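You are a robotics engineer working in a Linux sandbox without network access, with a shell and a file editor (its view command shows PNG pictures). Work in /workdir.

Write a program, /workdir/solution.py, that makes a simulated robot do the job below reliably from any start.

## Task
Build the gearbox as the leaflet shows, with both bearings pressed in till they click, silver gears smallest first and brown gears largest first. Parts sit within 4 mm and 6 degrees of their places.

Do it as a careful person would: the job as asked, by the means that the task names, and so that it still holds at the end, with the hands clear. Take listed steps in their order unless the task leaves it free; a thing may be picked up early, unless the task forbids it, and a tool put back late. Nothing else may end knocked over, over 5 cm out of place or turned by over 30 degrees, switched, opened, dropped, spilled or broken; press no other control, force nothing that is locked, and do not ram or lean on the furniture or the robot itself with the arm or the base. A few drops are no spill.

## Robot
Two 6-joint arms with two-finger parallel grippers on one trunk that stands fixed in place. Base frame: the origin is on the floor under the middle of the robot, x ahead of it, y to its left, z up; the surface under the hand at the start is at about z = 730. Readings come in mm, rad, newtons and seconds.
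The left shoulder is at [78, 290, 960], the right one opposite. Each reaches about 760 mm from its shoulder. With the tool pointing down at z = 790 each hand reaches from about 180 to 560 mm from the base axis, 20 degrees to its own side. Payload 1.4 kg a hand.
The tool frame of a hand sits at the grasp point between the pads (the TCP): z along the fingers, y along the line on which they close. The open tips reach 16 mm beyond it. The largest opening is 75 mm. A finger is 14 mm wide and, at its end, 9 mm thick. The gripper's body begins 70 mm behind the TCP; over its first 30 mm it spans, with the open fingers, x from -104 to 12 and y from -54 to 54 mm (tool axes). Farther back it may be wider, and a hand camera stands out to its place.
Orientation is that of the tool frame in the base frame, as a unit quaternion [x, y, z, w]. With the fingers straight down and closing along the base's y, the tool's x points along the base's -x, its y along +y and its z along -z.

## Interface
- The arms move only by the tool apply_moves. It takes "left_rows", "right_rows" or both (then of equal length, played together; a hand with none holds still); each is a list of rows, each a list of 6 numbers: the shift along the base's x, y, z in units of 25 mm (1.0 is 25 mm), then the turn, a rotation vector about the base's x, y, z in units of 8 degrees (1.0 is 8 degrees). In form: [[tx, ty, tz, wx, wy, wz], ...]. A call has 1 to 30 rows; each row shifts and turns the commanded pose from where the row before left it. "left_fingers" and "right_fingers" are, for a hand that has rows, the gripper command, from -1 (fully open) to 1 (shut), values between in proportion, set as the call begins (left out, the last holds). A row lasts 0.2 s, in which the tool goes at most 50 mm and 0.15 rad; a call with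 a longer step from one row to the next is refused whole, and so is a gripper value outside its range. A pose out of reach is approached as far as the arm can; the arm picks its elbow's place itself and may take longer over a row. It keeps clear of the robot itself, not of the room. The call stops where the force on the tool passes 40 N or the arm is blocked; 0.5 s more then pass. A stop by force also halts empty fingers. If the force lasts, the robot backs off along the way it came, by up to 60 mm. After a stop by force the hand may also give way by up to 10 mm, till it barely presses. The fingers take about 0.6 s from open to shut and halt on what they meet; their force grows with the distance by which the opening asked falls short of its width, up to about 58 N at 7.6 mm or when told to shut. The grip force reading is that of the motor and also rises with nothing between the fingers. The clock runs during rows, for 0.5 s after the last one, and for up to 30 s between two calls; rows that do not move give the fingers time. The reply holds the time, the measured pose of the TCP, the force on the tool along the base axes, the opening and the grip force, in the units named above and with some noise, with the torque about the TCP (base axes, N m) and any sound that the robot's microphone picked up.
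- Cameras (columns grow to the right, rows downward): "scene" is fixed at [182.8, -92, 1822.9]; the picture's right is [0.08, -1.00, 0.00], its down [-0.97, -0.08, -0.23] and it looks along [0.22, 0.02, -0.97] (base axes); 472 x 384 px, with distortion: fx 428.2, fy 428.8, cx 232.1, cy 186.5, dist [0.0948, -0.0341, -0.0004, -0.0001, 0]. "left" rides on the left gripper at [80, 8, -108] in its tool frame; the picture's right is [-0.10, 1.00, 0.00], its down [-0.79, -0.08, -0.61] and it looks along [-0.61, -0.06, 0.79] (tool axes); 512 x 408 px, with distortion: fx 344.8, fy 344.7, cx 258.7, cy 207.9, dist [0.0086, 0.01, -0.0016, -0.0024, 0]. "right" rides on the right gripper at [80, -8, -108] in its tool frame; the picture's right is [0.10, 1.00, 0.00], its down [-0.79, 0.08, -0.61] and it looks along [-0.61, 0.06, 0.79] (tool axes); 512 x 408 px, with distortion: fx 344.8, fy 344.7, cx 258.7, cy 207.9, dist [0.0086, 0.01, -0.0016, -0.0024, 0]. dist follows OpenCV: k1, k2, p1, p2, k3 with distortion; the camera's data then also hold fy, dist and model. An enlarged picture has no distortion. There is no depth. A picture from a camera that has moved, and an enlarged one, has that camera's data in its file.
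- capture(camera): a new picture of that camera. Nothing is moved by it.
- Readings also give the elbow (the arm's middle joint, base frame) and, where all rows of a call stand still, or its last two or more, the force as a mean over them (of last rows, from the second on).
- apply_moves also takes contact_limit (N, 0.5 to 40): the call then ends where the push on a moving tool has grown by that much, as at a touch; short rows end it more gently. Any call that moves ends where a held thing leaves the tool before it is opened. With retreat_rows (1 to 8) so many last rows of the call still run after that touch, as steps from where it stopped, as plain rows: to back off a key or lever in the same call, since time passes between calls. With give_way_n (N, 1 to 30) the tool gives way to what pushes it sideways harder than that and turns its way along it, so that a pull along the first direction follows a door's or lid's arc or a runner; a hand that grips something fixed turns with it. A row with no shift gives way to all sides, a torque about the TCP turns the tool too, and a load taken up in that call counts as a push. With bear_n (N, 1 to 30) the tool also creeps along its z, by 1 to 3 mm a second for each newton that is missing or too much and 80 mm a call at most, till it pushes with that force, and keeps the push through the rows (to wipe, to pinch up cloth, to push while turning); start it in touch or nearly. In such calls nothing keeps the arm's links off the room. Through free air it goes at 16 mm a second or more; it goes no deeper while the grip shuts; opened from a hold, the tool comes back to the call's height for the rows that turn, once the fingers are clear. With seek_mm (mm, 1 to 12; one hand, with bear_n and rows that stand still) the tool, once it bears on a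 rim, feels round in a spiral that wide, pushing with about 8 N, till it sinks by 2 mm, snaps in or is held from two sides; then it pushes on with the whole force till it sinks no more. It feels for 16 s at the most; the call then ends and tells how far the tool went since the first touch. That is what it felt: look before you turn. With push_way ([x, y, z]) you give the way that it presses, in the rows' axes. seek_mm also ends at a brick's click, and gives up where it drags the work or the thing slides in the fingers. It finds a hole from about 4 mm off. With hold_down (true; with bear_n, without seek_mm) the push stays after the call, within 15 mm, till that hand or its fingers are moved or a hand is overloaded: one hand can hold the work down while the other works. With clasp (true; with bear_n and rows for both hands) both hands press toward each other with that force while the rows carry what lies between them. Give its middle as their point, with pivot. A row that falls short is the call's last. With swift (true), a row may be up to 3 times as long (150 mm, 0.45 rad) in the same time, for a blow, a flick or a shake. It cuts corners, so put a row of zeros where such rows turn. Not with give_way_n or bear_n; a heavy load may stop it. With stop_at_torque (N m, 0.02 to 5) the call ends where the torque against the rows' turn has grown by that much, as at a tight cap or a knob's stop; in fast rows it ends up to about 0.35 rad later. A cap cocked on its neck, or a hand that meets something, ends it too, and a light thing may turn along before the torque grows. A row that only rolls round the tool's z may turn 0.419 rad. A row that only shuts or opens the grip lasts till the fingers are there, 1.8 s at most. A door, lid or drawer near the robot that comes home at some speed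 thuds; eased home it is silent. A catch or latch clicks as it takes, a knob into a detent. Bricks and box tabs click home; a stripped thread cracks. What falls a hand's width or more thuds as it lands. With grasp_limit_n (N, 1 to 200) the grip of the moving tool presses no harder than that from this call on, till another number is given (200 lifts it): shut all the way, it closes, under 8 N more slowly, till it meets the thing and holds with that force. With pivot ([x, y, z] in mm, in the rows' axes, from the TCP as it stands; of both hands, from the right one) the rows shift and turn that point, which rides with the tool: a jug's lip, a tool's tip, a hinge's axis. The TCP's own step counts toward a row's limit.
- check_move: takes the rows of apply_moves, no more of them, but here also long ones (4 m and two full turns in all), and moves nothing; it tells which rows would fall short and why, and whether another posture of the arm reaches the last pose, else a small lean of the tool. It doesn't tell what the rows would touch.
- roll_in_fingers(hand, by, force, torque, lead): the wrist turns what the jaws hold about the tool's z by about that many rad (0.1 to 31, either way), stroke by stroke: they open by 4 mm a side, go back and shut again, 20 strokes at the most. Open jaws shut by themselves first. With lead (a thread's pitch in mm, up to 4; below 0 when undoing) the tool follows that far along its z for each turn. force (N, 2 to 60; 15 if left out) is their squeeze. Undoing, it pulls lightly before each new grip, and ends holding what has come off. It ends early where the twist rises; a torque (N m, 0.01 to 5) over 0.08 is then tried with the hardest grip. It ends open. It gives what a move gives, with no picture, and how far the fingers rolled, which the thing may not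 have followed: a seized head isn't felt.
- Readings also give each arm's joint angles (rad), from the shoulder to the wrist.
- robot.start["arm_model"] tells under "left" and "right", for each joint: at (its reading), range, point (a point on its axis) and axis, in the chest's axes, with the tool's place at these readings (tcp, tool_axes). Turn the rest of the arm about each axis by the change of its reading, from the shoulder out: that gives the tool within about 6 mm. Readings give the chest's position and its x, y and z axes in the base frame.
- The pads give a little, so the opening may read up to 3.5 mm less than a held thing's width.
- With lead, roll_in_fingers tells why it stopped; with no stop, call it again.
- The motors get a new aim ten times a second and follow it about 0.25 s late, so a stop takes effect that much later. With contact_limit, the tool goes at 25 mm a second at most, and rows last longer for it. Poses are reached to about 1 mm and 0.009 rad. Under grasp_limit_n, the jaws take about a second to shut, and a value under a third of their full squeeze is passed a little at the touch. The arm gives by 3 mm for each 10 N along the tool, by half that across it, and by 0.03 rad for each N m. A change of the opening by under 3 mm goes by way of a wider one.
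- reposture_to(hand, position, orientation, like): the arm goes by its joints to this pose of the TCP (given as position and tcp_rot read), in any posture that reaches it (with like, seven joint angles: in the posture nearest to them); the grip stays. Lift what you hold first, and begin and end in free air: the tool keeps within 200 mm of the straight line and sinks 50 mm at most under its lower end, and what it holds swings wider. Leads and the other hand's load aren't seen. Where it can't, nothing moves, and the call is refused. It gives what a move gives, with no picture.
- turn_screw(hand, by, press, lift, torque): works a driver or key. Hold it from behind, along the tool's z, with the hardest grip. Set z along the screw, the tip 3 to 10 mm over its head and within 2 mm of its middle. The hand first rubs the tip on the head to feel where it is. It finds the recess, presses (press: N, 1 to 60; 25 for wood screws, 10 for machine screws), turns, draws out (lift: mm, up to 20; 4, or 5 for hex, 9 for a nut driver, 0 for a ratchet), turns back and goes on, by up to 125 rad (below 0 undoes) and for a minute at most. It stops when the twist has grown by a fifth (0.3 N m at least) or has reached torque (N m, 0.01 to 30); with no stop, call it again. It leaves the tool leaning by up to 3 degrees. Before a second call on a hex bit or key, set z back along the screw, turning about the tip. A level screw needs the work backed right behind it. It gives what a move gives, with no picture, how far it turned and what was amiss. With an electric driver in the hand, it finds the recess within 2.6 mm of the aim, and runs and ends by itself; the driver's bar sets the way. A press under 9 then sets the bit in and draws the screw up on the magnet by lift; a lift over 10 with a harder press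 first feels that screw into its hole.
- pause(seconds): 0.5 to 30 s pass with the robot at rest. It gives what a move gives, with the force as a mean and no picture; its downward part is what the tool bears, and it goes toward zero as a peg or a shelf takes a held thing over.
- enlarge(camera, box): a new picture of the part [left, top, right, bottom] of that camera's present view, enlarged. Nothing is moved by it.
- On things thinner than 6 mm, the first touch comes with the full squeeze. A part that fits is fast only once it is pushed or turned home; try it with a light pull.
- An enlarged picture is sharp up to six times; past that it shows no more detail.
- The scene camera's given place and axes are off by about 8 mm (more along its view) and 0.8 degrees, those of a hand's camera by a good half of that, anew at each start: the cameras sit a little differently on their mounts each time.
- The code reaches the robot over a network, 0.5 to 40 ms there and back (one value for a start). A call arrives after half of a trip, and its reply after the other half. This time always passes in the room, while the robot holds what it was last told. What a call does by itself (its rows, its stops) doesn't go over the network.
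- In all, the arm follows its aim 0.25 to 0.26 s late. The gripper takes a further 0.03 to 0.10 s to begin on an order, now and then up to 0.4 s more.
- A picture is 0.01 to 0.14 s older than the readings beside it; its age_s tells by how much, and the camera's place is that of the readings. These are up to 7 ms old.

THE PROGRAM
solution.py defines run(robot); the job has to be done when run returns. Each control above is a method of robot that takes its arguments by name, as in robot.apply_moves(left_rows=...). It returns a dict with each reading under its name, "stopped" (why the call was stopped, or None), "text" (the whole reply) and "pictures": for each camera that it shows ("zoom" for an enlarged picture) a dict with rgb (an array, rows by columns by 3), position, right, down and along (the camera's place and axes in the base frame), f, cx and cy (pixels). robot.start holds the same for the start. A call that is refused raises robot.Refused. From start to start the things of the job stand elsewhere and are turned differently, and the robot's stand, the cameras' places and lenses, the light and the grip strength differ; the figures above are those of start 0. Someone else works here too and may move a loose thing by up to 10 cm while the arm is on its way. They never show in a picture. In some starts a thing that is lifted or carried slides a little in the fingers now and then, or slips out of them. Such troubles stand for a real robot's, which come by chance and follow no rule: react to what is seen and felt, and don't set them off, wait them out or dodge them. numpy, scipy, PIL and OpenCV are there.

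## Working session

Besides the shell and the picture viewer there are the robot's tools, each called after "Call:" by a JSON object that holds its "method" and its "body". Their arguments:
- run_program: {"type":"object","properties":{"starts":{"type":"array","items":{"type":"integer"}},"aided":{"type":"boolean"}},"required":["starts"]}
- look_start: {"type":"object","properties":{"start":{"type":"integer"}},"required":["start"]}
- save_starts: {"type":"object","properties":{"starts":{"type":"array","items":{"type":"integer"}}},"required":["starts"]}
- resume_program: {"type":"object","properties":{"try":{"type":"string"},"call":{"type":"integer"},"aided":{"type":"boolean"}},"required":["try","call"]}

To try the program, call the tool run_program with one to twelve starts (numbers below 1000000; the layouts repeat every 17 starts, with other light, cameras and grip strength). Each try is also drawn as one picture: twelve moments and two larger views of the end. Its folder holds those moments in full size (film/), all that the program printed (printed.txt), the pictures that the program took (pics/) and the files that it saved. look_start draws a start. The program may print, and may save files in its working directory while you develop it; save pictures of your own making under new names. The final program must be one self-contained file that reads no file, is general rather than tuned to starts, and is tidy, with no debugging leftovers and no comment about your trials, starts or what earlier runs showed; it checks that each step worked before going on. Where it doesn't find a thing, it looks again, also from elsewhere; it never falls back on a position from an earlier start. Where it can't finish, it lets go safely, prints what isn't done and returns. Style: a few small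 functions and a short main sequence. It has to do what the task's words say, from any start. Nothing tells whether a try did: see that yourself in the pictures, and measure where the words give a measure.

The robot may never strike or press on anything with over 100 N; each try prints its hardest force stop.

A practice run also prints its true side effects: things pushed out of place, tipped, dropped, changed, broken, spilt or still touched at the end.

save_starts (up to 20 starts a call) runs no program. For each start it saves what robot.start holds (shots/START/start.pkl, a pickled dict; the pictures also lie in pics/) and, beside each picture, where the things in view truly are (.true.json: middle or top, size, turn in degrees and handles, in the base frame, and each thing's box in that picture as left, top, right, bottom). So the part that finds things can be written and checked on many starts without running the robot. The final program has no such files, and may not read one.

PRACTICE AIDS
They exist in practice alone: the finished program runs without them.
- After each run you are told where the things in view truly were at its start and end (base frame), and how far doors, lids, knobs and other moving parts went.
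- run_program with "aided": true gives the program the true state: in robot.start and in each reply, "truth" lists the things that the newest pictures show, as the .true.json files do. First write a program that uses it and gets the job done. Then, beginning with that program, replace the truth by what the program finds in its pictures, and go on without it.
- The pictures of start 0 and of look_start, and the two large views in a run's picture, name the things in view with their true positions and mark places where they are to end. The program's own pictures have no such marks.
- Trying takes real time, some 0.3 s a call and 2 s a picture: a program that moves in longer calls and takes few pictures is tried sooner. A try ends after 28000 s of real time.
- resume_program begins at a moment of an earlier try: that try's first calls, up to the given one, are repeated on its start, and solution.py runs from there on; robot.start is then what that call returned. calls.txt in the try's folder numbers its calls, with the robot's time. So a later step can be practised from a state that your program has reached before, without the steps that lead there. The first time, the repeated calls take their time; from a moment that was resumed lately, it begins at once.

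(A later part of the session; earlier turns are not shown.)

View /workdir/dev/t.png

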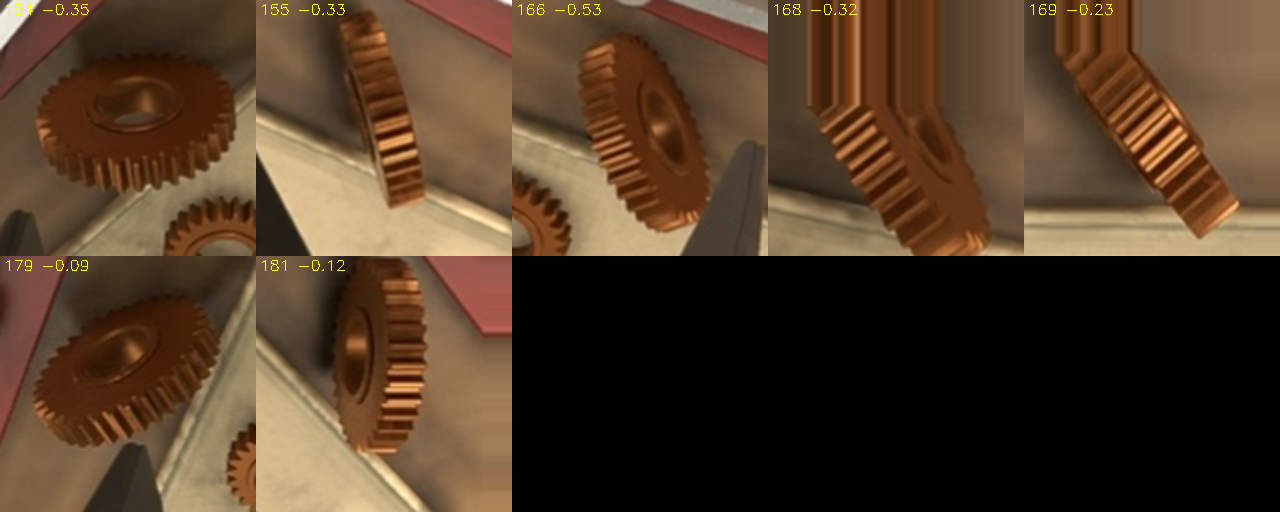

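```bash
cd /workdir/src; wc -l *; cat a_head.py b_models.py c_vision.py
```

```text
   86 a_head.py
  323 b_models.py
  209 c_vision.py
  239 d_arm.py
  168 e_bench.py
  150 f_plan.py
  291 g_skills.py
 1466 total
"""Builds the gearbox: bearings, shafts, gears and bridge, in the leaflet's order.

Everything is found by fitting edge models to pictures of the hand cameras. The housing
serves as the gauge that tells how a hand truly stands. Lengths are in mm, angles in
degrees, poses are 4 x 4 matrices in the base frame.
"""
import cv2
import numpy as np
from numpy.linalg import inv, norm
from scipy.spatial.transform import Rotation

TABLE = 730.0
SAFE = TABLE + 112          # whatever travels stays above this
HOPELESS = 100.0            # in planning, a cost of a few points is a liking; this much is a bar
UP = np.array([0.0, 0, 1])
RANDOM = np.random.default_rng(0)


class Setback(Exception):
    """A step did not work; it is tried again from a fresh look."""


class GiveUp(Exception):
    """The job can't be finished."""


class Lost(Setback):
    def __init__(self, part):
        super().__init__(f"the {part.name} is not where it should be")


# ---------------------------------------------------------------- poses

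def pose(position=(0, 0, 0), rotation=(0, 0, 0)):
    """Pose(s) from position(s) and rotation vector(s)."""
    position, rotation = np.broadcast_arrays(np.asarray(position, float), np.radians(rotation))
    result = np.tile(np.eye(4), position.shape[:-1] + (1, 1))
    matrices = Rotation.from_rotvec(rotation.reshape(-1, 3)).as_matrix()
    result[..., :3, :3] = matrices.reshape(result[..., :3, :3].shape)
    result[..., :3, 3] = position
    return result


def turn(axis, angle):
    return pose(rotation=np.multiply.outer(angle, np.eye(3)["xyz".index(axis)]))


DOWN = turn("y", 180)       # the tool with its fingers straight down


def rotation_of(poses):
    matrices = poses[..., :3, :3]
    return Rotation.from_matrix(matrices.reshape(-1, 3, 3)).as_rotvec(degrees=True).reshape(matrices.shape[:-1])


def angle_between(poses, other):
    return norm(rotation_of(poses @ inv(other)), axis=-1)


def carry(poses, points):
    """The points, given in the frame of the pose(s), in the outer frame."""
    moved = np.atleast_2d(points) @ np.swapaxes(poses[..., :3, :3], -1, -2) + poses[..., None, :3, 3]
    return moved if np.ndim(points) > 1 else moved[..., 0, :]


def nudged(poses, about, shift, rotation):
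    """The pose(s) turned about a point and shifted, in the outer frame."""
    return pose(about + shift, rotation) @ pose(-about) @ poses


def heading(vector):
    return np.degrees(np.arctan2(vector[..., 1], vector[..., 0]))


def tilt_of(placed):
    return np.degrees(np.arccos(np.clip(placed[..., 2, 2], -1, 1)))


def dot(vectors, others):
    return (vectors * others).sum(-1)


def unit(vectors):
    return vectors / (norm(vectors, axis=-1, keepdims=True) + 1e-12)


# ---------------------------------------------------------------- shapes
# An edge is a row of a point and the edge's direction there. A thing's edges come in two
# groups, and a picture has to show both for the thing to count as seen.

def circle(radius, z, count, x=0.0, y=0.0):
    angle = np.arange(count) * 2 * np.pi / count
    cos, sin = np.cos(angle), np.sin(angle)
    return np.c_[x + radius * cos, y + radius * sin, 0 * cos + z, -sin, cos, 0 * cos]


def line(start, end, count):
    start, span = np.array(start, float), np.subtract(end, start)
    return np.c_[start + np.outer((np.arange(count) + 0.5) / count, span), np.tile(unit(span), (count, 1))]


def front(edges):
    return edges[edges[:, 0] > 0.2 * abs(edges[:, 1])]


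def carry_edges(poses, edges):
    points = carry(poses, edges[:, :3])
    return np.concatenate([points, carry(poses, edges[:, :3] + edges[:, 3:]) - points], -1).reshape(-1, 6)


class Thing:
    """Something that can be seen. Its frame has the origin under its middle and z up."""
    round = True            # it may stand at any turn about its z
    colour = None           # "brown", "silver" or "red", judged at self.patches
    good = 0.55             # the least score that counts as seen
    shown = 0.75            # the share of it that a picture should hold
    curved = 1.0            # how much straight edges count against a spot being its middle
    grip_height, leeway = 4.5, 2.5  # where the fingertips come to lie on it, and how exactly
    spare = 4.3             # how much higher they may lie where there is no room beside it
    depth = 0.0             # how far they reach on past that place
    doubt = 2.5             # the tilt that a picture can't be sure of
    lowered, caught = 2.0, 5.0      # heights over its seat: down to which the hand must be free; under which it may let go
    period = 720.0          # after this turn about its z it looks the same
    steepest = 0.4          # the least cosine between its z and the line to the eye at which to search for it

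    def __init__(self, name, radius, height, seat=(0, 0, 0)):
        self.name, self.radius, self.height, self.seat = name, radius, height, pose(seat)
        self.middle = np.array([0, 0, height / 2])
        self.size, self.width = radius, 2 * radius
        self.guides = np.zeros((1, 3))
        self.pose, self.score, self.last_place = None, 0.0, None
        self.placed = self.fitted = False       # let go at its seat; seen to sit there
        self.in_the_way = False                 # it has to be moved before its turn comes
        self.steps, self.tried = 0, []          # steps spent on it; tool poses at which it could not be taken
        self.detour = 14.0      # the cost of setting it down to take it anew

    @property
    def place(self):
        return carry(self.pose, self.middle)

    def lumps(self):
        return [carry(self.pose, lump) for lump in self.body()]

    def clearance(self):
        """How far its lowest point is above the table."""
        return np.vstack(self.lumps())[:, 2].min() - TABLE

    def turned_like(self, placed, other):
        """The pose, turned about its own z to match the other pose as far as the shape allows."""
        angle = heading((inv(placed) @ other)[:3, 0])
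        return placed @ turn("z", angle if self.round else 180 * round(angle / 180))

    def holds(self, height=None, skew=0):
        """For each turn and each way of holding it, the tool's pose with the fingertips at that height."""
        slants, offsets = np.array(self.ways(), float).T
        tips = np.c_[np.clip(slants / 5, -4, 3) * (not self.depth), 0 * slants, 0 * slants + 16 - self.depth]
        places = np.c_[offsets, 0 * slants, 0 * slants + (height or self.grip_height)]
        turns = turn("z", np.arange(0, 360, 10) if self.round else np.array([90, 270]))
        return turns[:, None] @ pose(places) @ turn("x", skew) @ turn("y", -slants) @ DOWN @ pose(-tips)

    def ways(self):
        """The slant between its z and the fingers, and how far past its middle the fingertips lie."""
        return [(slant, 0) for slant in range(-30, 51, 5)] + [(50, -0.35 * self.radius)]

    def measure(self, holds):
        """The slant and the offset of these holds."""
        slants = np.degrees(np.arctan2(-holds[..., 2, 0], -holds[..., 2, 2]))
        return slants, norm(carry(holds, (0, 0, 16 - self.depth))[..., :2], axis=-1)

    def rise(self, placed):
        """How far the fingertips must rise from their hold to be clear of it."""
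        top = carry(placed, np.vstack(self.body()))[:, 2].max()
        return top - carry(placed, (0, 0, self.grip_height))[2] + 8

    def hold_cost(self, holds):
        """How ill it would go into its seat from these holds."""
        slants, offsets = self.measure(holds)
        return (slants / 14) ** 2 + (offsets / self.size * 6) ** 2

    def steadied(self, seen, like):
        """The seen pose with the other pose's z, if the two differ by less than a picture can tell."""
        axis = np.degrees(np.cross(seen[:3, 2], like[:3, 2]))
        close = seen[:3, 2] @ like[:3, 2] > np.cos(np.radians(self.doubt))
        return nudged(seen, carry(seen, (0, 0, self.height)), 0, axis) if close else seen

    def lays(self):
        """The ways in which it can be set down on the origin."""
        return [np.eye(4)]

    def visible(self, group, cosine):
        """Which edges of a group show, for each cosine between its z and the line to the eye."""
        on_side = self.round & (self.outline[group][:, 2] < 0.8 * self.height)
        return (cosine[:, None] > self.steepest - 0.35) & ~(on_side & (cosine[:, None] > 0.62))

    def facing(self, poses, eye):
        """The same poses, with x as nearly toward the eye as the shape allows."""
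        return poses @ turn("z", self.period * np.round(heading(carry(inv(poses), eye)) / self.period))

    def rests(self, grain):
        """Batches of random ways in which it may rest on spots whose edges run along these headings."""
        tilt = RANDOM.uniform(0, 35, len(grain)) * (RANDOM.random(len(grain)) < 0.5)
        lift = pose(np.outer(self.radius * np.sin(np.radians(tilt)), (0, 0, 1)))
        before, after = turn("z", RANDOM.uniform(0, 360, (2, len(grain))))
        return [lift @ before @ turn("x", tilt) @ after]

    def resting(self, poses):
        """How likely it is that it rests at these poses."""
        sine = norm(poses[:, :2, 2], axis=1)
        lowest = poses[:, 2, 3] + self.height * np.minimum(poses[:, 2, 2], 0) - self.radius * sine - TABLE
        return 1 / (1 + ((lowest - 3) / 28) ** 4 + (self.odd_tilt(poses) / 45) ** 4)

    def odd_tilt(self, poses):
        return tilt_of(poses)

    def body(self):
        """Convex lumps of points that enclose it."""
        return [np.vstack([circle(self.radius, z, 16)[:, :3] for z in (0, self.height)])]


class Bearing(Thing):
    colour, good, doubt, period = "red", 0.65, 6.5, 0.1

    def __init__(self, name, radius, height, seat):
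        super().__init__(name, radius, height, seat)
        side = [line((0, y, 0.5), (0, y, 0.8 * height), 10) for y in (radius, -radius)] + [front(circle(radius, 0.5, 60))]
        rings = [circle(share * radius, height, 40) for share in (0.98, 0.577, 0.845, 0.436)]
        self.outline = [np.vstack(rings[:2] + side), np.vstack(rings[2:])]
        self.patches = circle(0.71 * radius, height, 24)[:, :3]
        self.grip_height, self.leeway, self.spare = 0.48 * height, 0.17 * height, 0.2 * height
        self.entry, self.lowered, self.caught = 35 - seat[2], 27.5 - seat[2], 29.5 - seat[2]


class Gear(Thing):
    def __init__(self, name, teeth, seat):
        pitch = 0.8 * teeth
        super().__init__(name, pitch - 0.6, 13.0, seat)
        self.colour = "brown" if "brown" in name else "silver"
        bore = 11.0 if self.colour == "brown" else 8.85
        root, tip, face = pitch - 2.3, pitch + 0.75, 11.5
        tooth = np.vstack([line((root, 1.75 * side, face), (tip, 0.66 * side, face), 4)[1:3] for side in (1, -1)]
                          + [circle(tip, face, 1), circle(root, face, 2 * teeth)[1:2]])
        ridge = np.vstack([line((tip, y, 2), (tip, y, 11), 4) for y in (0.66, -0.66)] + [circle(tip, 2, 1)])
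        self.period = 360 / teeth
        turns = turn("z", np.arange(teeth) * self.period)
        self.outline = [np.vstack([carry_edges(turns, tooth), front(carry_edges(turns, ridge))]),
                        np.vstack([circle(bore + 2.85, 12.7, 36), circle(bore + 0.7, 12.9, 36), circle(bore, 11.2, 40)])]
        self.patches = circle((bore + 1 + root) / 2, 12, 24)[:, :3]
        self.entry, self.lowered, self.caught = 97 - seat[2], max(64 - seat[2], 2), 70 - seat[2]


class Shaft(Thing):
    good, curved, steepest, period = 0.48, 0.0, -1, 0.1
    grip_height, leeway, spare, depth, doubt = 47.0, 3.0, 2.0, 4.5, 0.0
    entry, caught = 24.0, 10.0

    def __init__(self, name, journal, spline, seat):
        super().__init__(name, spline, 78.0, seat)
        self.colour = "brown" if "brown" in name else "shiny"
        collar = spline + 3.1
        self.profile = np.array([(0, journal - 1.2), (1.2, journal), (20.7, journal), (20.71, collar), (23.4, collar),
                                 (23.41, spline), (61, spline), (63.4, spline - 1.85), (63.41, 5.6), (74.5, 5.6), (78, 2.95)])
        self.size = 22.0
        self.patches = line((0, 0, 25), (0, 0, 70), 24)[:, :3]
        rings = [circle(radius, z, int(3 * radius)) for z, radius in np.delete(self.profile, (0, 6), 0)]
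        flanks = [line((0, side * radius, low), (0, side * radius, high), count) for side in (1, -1)
                  for radius, low, high, count in ((journal, 2, 20, 10), (spline, 24, 61, 20), (5.6, 64, 74, 8))]
        self.outline = [np.vstack(rings), np.vstack(flanks)]
        eyes = carry(turn("y", np.arange(0, 181, 5)), (0, 0, 250)) + self.middle
        self.sights = [np.array([self.unhidden(edges[:, :3], eye) for eye in eyes]) for edges in self.outline]

    def unhidden(self, points, eye):
        ray = points[:, None] + unit(eye - points)[:, None] * np.r_[0.5, 1:12, 12:60:2][:, None]
        return ~(norm(ray[..., :2], axis=-1) < np.interp(ray[..., 2], *self.profile.T, 0, 0) - 0.4).any(1)

    def visible(self, group, cosine):
        shown = self.sights[group][np.round(np.degrees(np.arccos(cosine)) / 5).astype(int)]
        return shown * (abs(cosine) < 0.97)[:, None]

    def rests(self, grain):
        lying = pose((0, 0, 11)) @ turn("z", grain) @ turn("y", RANDOM.normal(90, 6, len(grain))) @ pose(-self.middle)
        return [turn("z", grain), lying]

    def ways(self):
        return [(slant, 0) for slant in np.r_[-120:-70:10, 5:66:5, 70:130:10]]

    def hold_cost(self, holds):
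        slants = self.measure(holds)[0]
        return np.where(abs(slants - 33) < 35, np.minimum(((slants - 20) / 8) ** 2, abs(slants) / 12 + 1), HOPELESS)

    def lays(self):
        return [np.eye(4), pose((-39, 0, self.radius + 2.5)) @ turn("y", 94)]

    def odd_tilt(self, poses):
        return np.minimum(3 * tilt_of(poses), 1.6 * abs(tilt_of(poses) - 90))

    def body(self):
        return [np.vstack([circle(radius, z, 12)[:, :3] for z, radius in self.profile[index:index + 2]])
                for index in (1, 3, 5)] + [np.vstack([circle(5.6, z, 12)[:, :3] for z in (63, 78)])]


class Bridge(Thing):
    round, colour, shown, curved = False, "silver", 0.6, 0.0
    grip_height, entry = 4.0, 19.0
    HOLES = ((-78, 4.6), (-21.6, 6.3), (21.6, 6.3), (78, 4.6))

    def __init__(self, name, seat):
        super().__init__(name, 9.0, 12.0, seat)
        self.size, self.guides = 55.0, np.array([(0, -60, 0), (0, 60, 0)])
        rings = [circle(radius, z, count, y=y) for y, bore in self.HOLES
                 for radius, z, count in ((13.95, 12, 32), (bore + 1.6, 12, 20), (bore, 10.1, 20))]
        sides = [line((x, start, 10.8), (x, end, 10.8), 10)
                 for x in (-8.6, 8.6) for start, end in ((-66, -34), (-9, 9), (34, 66))]
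        edges = np.vstack(rings + sides)
        self.outline = [edges[edges[:, 1] < 0], edges[edges[:, 1] > 0]]
< truncated lines 324-376 >
...cumsum(np.hypot(np.diff(x), np.diff(y)))]
        even = np.linspace(0, way[-1], 481)
        points = np.c_[np.interp(even, way, x), np.interp(even, way, y), 0 * even + 29.1]
        return np.c_[points[1::3], unit(points[2::3] - points[:-1:3])]

    def rests(self, grain):
        return [pose(rotation=RANDOM.normal(0, (3, 3, 6), (len(grain), 3)))]

    def body(self):
        def prism(ring, top):
            return np.vstack([np.c_[ring[:, :2], 0 * ring[:, 0] + z] for z in (0, top)])
        plate = np.array([(75, 115), (-75, 115), (-75, -115), (75, -115)])
        wall = np.stack([self.wall(*shape)[::5] for shape in self.WALLS], 1)
        posts = ([(x, y, 7.2, 30) for x, y in self.BOSSES] + [(x, y, 7.3, 15) for x in (-63, 63) for y in (-103, 103)]
                 + [(0, y, radius, 29.5) for y, radius in self.POCKETS] + [(0, -78, 7, 87), (0, 78, 7, 87)])
        return ([prism(plate, 8)] + [prism(np.vstack(piece), 30) for piece in zip(wall, np.roll(wall, 1, 0))]
                + [prism(circle(radius, 0, 12, x, y), top) for x, y, radius, top in posts])


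class Fingers(Thing):
    """The outline of both fingers as their camera sees it, in the tool frame."""
    round, good, steepest = False, 0.7, -1
    CORNERS = np.array([(-34.9, 0, -24.6), (-7.3, 0.2, 16), (5.3, 0.1, 16.1), (6.2, 2.7, 16.2),
                        (6.3, 7.6, -11.9), (7.5, 18.8, -41)])

    def __init__(self, opening):
        super().__init__("fingers", 40.0, 0.0)
        corners = self.CORNERS + (0, opening / 2, 0)
        one = np.vstack([line(corners[i], corners[i + 1], count) for i, count in enumerate((20, 10, 6, 24, 20))])
        self.outline = [one, one * (1, -1, 1, 1, -1, 1)]


def leaflet_parts():
    """The parts in the order in which they go in, each with its place in the housing."""
    small, large = 21.6, -21.6
    return [Bearing("small bearing", 14, 8, (0, small, 26)), Bearing("large bearing", 20, 12, (0, large, 22)),
            Shaft("silver shaft", 5.7, 8.2, (0, small, 13)), Shaft("brown shaft", 8.1, 10.1, (0, large, 13)),
            Gear("large brown gear", 34, (0, large, 37)), Gear("small silver gear", 20, (0, small, 37)),
            Gear("medium brown gear", 30, (0, large, 50)), Gear("medium silver gear", 24, (0, small, 50)),
            Gear("small brown gear", 25, (0, large, 63)), Gear("large silver gear", 29, (0, small, 63)),
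            Bridge("bridge", (0, 0, 77))]


# ---------------------------------------------------------------- seeing

def sample(image, u, v):
    return cv2.remap(image, u.astype(np.float32), v.astype(np.float32), cv2.INTER_LINEAR)


class View:
    """One enlarged picture, with the pose of its camera."""

    def __init__(self, picture, camera):
        self.rgb, self.f, self.camera = np.ascontiguousarray(picture["rgb"]), picture["f"], camera
        self.lens = np.array([[self.f, 0, picture["cx"], 0], [0, self.f, picture["cy"], 0], [0, 0, 1, 0]])
        image = cv2.GaussianBlur(np.sqrt(self.rgb.astype(np.float32) / 255 + 0.02), (0, 0), 1.0)
        self.slope = gx, gy = cv2.Sobel(image, -1, 1, 0, scale=1 / 8), cv2.Sobel(image, -1, 0, 1, scale=1 / 8)
        power = (gx * gx + gy * gy).mean(2) + 1e-12
        soft = sum(cv2.GaussianBlur(slope, (0, 0), 3) ** 2 for slope in self.slope).mean(2)
        crisp = np.maximum(power - soft, 0)
        self.faint = float(np.clip(2 * np.sqrt(np.quantile(power, 0.4)), 0.003, 0.006))
        self.field = np.dstack([(gx * gx - gy * gy).mean(2), (2 * gx * gy).mean(2), power])
        self.field *= (crisp / (crisp + self.faint ** 2) / power)[..., None]
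        self.hide([])

    @property
    def eye(self):
        return self.camera[:3, 3]

    def hide(self, lumps):
        """Leaves out what these convex lumps cover."""
        self.shown = np.ones(self.rgb.shape[:2], np.float32)
        for lump in lumps:
            hull = cv2.convexHull(self.pixels(lump).clip(-9999, 9999).astype(np.int32))
            cv2.fillConvexPoly(self.shown, hull, 0)
        self.shown = cv2.erode(self.shown, np.ones((7, 7)), borderValue=0)
        field = self.field * self.shown[..., None]
        self.levels = [np.dstack([cv2.GaussianBlur(field[..., :2], (0, 0), blur), self.shown])
                       for blur in (3.0, 1.5, 0.3)]

    def pixels(self, points):
        image = carry(self.lens @ inv(self.camera), points)
        return image[..., :2] / np.maximum(image[..., 2:], 1)

    def on_plane(self, pixels, z):
        rays = np.c_[(pixels - self.lens[:2, 2]) / self.f, np.ones(len(pixels))] @ self.camera[:3, :3].T
        return self.eye + rays * ((z - self.eye[2]) / np.minimum(rays[:, 2], -0.05))[:, None]

    def trace(self, edges, poses):
        """Pixel places and pixel directions of the edges, for each pose."""
        matrix = (self.lens @ inv(self.camera) @ poses).astype(np.float32)
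        edges = edges.astype(np.float32)
        point, way = matrix[..., :3] @ edges[:, :3].T + matrix[..., 3:], matrix[..., :3] @ edges[:, 3:].T
        u, v = (point[:, axis] / np.maximum(point[:, 2], 1) for axis in (0, 1))
        return u, v, way[:, 0] - u * way[:, 2], way[:, 1] - v * way[:, 2]

    def cosines(self, thing, poses):
        return (unit(self.eye - carry(poses, thing.middle)) * poses[:, :3, 2]).sum(1).clip(-1, 1)

    def rate(self, thing, poses, level=2, most=400):
        """For each pose, how well the picture shows the thing's edges there, from 0 to 1."""
        poses = thing.facing(poses, self.eye)
        cosines, shares = self.cosines(thing, poses), []
        for group, edges in enumerate(thing.outline):
            chosen = RANDOM.permutation(len(edges))[:most // len(thing.outline)]
            visible = thing.visible(group, cosines)[:, chosen]
            u, v, du, dv = self.trace(edges[chosen], poses)
            field = sample(self.levels[level], u, v) * visible[..., None]
            match = (field[..., 0] * (dv * dv - du * du) - field[..., 1] * 2 * du * dv) / (du * du + dv * dv + 1e-9)
            shares.append(match.sum(1) / np.maximum(field[..., 2].sum(1), thing.shown * visible.sum(1) + 1e-3))
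        return np.prod(np.maximum(shares, 0.01), 0) ** (1 / len(shares)) if level else np.mean(shares, 0)

    def offsets(self, pixels, normals, reach):
        """How far along its normal the nearest clear edge lies from each pixel, and how sure that is."""
        steps = np.arange(-reach - 1, reach + 1.1, 0.5)
        u, v = (pixels[:, axis, None] + steps * normals[:, axis, None] for axis in (0, 1))
        gx, gy = (sample(slope, u, v) for slope in self.slope)
        nx, ny = normals[:, 0, None, None], normals[:, 1, None, None]
        across, along = norm(gx * nx + gy * ny, axis=2) / 1.73, norm(gy * nx - gx * ny, axis=2) / 1.73
        inner = across[:, 1:-1]
        peak = (inner > across[:, :-2]) & (inner >= across[:, 2:]) & (inner > 2 * along[:, 1:-1])
        merit = peak * inner / (inner + 0.01) * np.exp(-(steps[1:-1] / reach) ** 2)
        row, best = np.arange(len(pixels)), merit.argmax(1) + 1
        before, top, after = across[row, best - 1], across[row, best], across[row, best + 1]
        offset = steps[best] + 0.25 * (before - after) / np.minimum(before - 2 * top + after, -1e-9)
        weight = (merit.max(1) > 0) * top ** 2 / (top ** 2 + self.faint ** 2) * sample(self.shown, u, v).min(1)
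        return np.where(weight > 0, offset, 0), weight

    def snap(self, thing, placed, reaches=(3, 2, 2), stiffness=10.0):
        """Draws the thing's edges onto those of the picture; stiffness holds its turn back."""
        for reach in reaches:
            placed = thing.facing(placed, self.eye)
            cosine = self.cosines(thing, placed[None])
            edges = np.vstack([edges[thing.visible(group, cosine)[0] > 0] for group, edges in enumerate(thing.outline)])
            if len(edges) < 10:
                break
            u, v, du, dv = (values[0] for values in self.trace(edges, placed[None]))
            normals = unit(np.c_[-dv, du])
            offset, weight = self.offsets(np.c_[u, v], normals, reach)
            local = carry(inv(self.camera) @ placed, edges[:, :3])
            pull = np.c_[normals, -(normals * local[:, :2]).sum(1) / local[:, 2]] * self.f / local[:, 2:]
            pull, about = pull @ self.camera[:3, :3].T, carry(placed, thing.middle)
            slope = np.c_[pull, np.cross(carry(placed, edges[:, :3]) - about, pull)]
            step = np.zeros(6)
            for _ in range(4):
                trust = weight / (1 + ((offset - slope @ step) / (0.3 * reach)) ** 2)
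                step = np.linalg.solve(slope.T @ (slope * trust[:, None]) + np.diag([0.01] * 3 + [stiffness] * 3),
                                       slope.T @ (trust * offset))
            placed = nudged(placed, about, step[:3], np.degrees(step[3:]))
        return placed

    def scatter(self, thing, poses, pixels):
        """The poses, each jolted so that the thing's edges move by about so many pixels."""
        about = carry(poses, thing.middle)
        ray = about - self.eye
        step = pixels * norm(ray[0]) / self.f
        noise = RANDOM.normal(size=(len(poses), 7)) * step * RANDOM.random((len(poses), 1))
        return nudged(poses, about, noise[:, :3] + ray * noise[:, 6:] / thing.size * 0.7,
                      np.degrees(noise[:, 3:6] / thing.size) * (1.6, 1.6, 1))

    def climb(self, thing, poses, rounds, likely):
        """Lets each guess climb to a better score, and thins them out from round to round."""
        for level, pixels, brood, keep in rounds:
            family = self.scatter(thing, np.repeat(poses, brood, 0), pixels)
            family[::brood] = poses
            scores = self.rate(thing, family, level, 120 + 60 * level) * likely(family)
            scores = scores.reshape(-1, brood)
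            poses = family[np.arange(len(poses)) * brood + scores.argmax(1)][np.argsort(-scores.max(1))[:keep]]
        return poses

    def fit(self, thing, poses, likely):
        """The best pose near these guesses, with its score first."""
        poses = poses[np.argsort(-self.rate(thing, poses, 0, 100))[:30]]
        poses = self.climb(thing, poses, ((0, 4, 20, 20), (1, 3, 25, 12), (1, 2, 40, 8), (1, 1.5, 40, 4)), likely)
        poses = np.array([self.snap(thing, guess, (4, 3, 2, 2)) for guess in poses])
        scores = self.rate(thing, poses)
        return scores.max(), poses[scores.argmax()]

    def follow(self, thing, placed, slack):
        """The score and pose of the thing, which should be within about slack mm of the given pose."""
        def likely(poses):
            """Seen from the side, a flatter outline would fit any streaks, so its tilt has to stay."""
            sideways = 1 - abs(self.cosines(thing, placed[None]))
            return 1 / (1 + (sideways * tilt_of(inv(placed) @ poses) / 12) ** 2)

        count = int(min(300 + 20 * slack ** 2, 5000))
        spread = RANDOM.normal(size=(count, 6)) * RANDOM.random((count, 1)) ** 0.5
        poses = nudged(placed, carry(placed, thing.middle), 0.7 * slack * spread[:, :3],
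                       min(slack * 15 / thing.size, 4) * spread[:, 3:])
        guesses = [self.fit(thing, poses, likely)[1], placed]
        guesses += [self.snap(thing, guess, (16, 12, 8, 5, 3, 2, 2)[2 * (slack < 8):]) for guess in guesses]
        scores = self.rate(thing, np.array(guesses), most=2000)
        best = np.argmax(scores * likely(np.array(guesses)))
        return scores[best], guesses[best]

    def colour_share(self, thing, poses):
        """For each pose, the share of the thing's face that has the thing's colour."""
        if thing.colour is None:
            return np.ones(len(poses))
        u, v = np.moveaxis(self.pixels(carry(poses, thing.patches)), -1, 0)
        red, green, blue = np.moveaxis(sample(self.rgb, u, v).astype(np.float32) + 1, -1, 0)
        yellowish = green - blue > 0.25 * (red - blue)
        brown = (blue < 0.45 * red) & (green < 0.7 * red) & yellowish
        is_red = (green < 0.62 * red) & ~yellowish
        shown = sample(self.shown, u, v)
        right = {"brown": brown, "red": is_red, "silver": blue > 0.6 * red, "shiny": ~brown & ~is_red}[thing.colour]
        return (right * shown).sum(1) / (shown.sum(1) + 0.5)

    def believes(self, thing, score, placed):
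        """Whether the thing is there. Seen from the side, its face mirrors too much to tell its colour."""
        faint = thing.steepest < 0 and score > 0.6 or abs(self.cosines(thing, placed[None])[0]) < thing.steepest + 0.1
        return score > thing.good and (faint or self.colour_share(thing, placed[None])[0] > 0.5)

    def spots(self, thing, count):
        """Random spots where edges are dense, and the heading along which the edges run there."""
        field = cv2.GaussianBlur(self.field, (0, 0), 9)
        busy = (field[..., 2] - thing.curved * norm(field[..., :2], axis=2)) * self.shown
        weight = np.maximum(busy - 0.12, 0).ravel() ** 2 + 1e-9
        v, u = np.divmod(RANDOM.choice(busy.size, count, p=weight / weight.sum()), busy.shape[1])
        grain = np.arctan2(field[v, u, 1], field[v, u, 0]) / 2
        pixels, along = np.c_[u, v] + RANDOM.random((count, 2)), np.c_[-np.sin(grain), np.cos(grain)]
        return pixels, heading(self.on_plane(pixels + along, TABLE) - self.on_plane(pixels, TABLE))

    def search(self, thing, allowed=lambda points: True, count=8000):
        """Likely poses of the thing at rest anywhere in the picture, the best first, each with its score."""
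        def likely(poses):
            return thing.resting(poses) * (self.cosines(thing, poses) > thing.steepest)

        pixels, grain = self.spots(thing, count)
        found = []
        for rests in thing.rests(grain + RANDOM.normal(0, 4, count) + RANDOM.choice((0, 180), count)):
            middle = carry(rests, thing.middle)
            poses = pose(self.on_plane(pixels, TABLE + middle[:, 2] + RANDOM.normal(3, 5, count)) - middle) @ rests
            poses = poses[(self.colour_share(thing, poses) > 0.3) & (likely(poses) > 0) & allowed(poses[:, :3, 3])]
            if not len(poses):
                continue
            poses = apart(thing, poses[np.argsort(-self.rate(thing, poses, 0, 60))], 5)[:100]
            poses = self.climb(thing, poses, ((0, 5, 20, 50), (0, 4, 25, 30), (1, 3, 30, 20), (1, 3, 30, 12)), likely)
            for guess in apart(thing, poses, 20)[:2]:
                score, placed = self.fit(thing, self.scatter(thing, np.repeat(guess[None], 100, 0), 3), likely)
                lowest = carry(placed, np.vstack(thing.body()))[:, 2].min() - TABLE
                if -25 < lowest < 35 and self.believes(thing, score + 0.1, placed):
                    found.append((score, placed))
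        return sorted(found, key=lambda result: -result[0])


def apart(thing, poses, step):
    """The first of the poses in each square of this size."""
    squares = np.floor(carry(poses, thing.middle)[:, :2] / step) @ (1, 1e4)
    return poses[np.sort(np.unique(squares, return_index=True)[1])]
```

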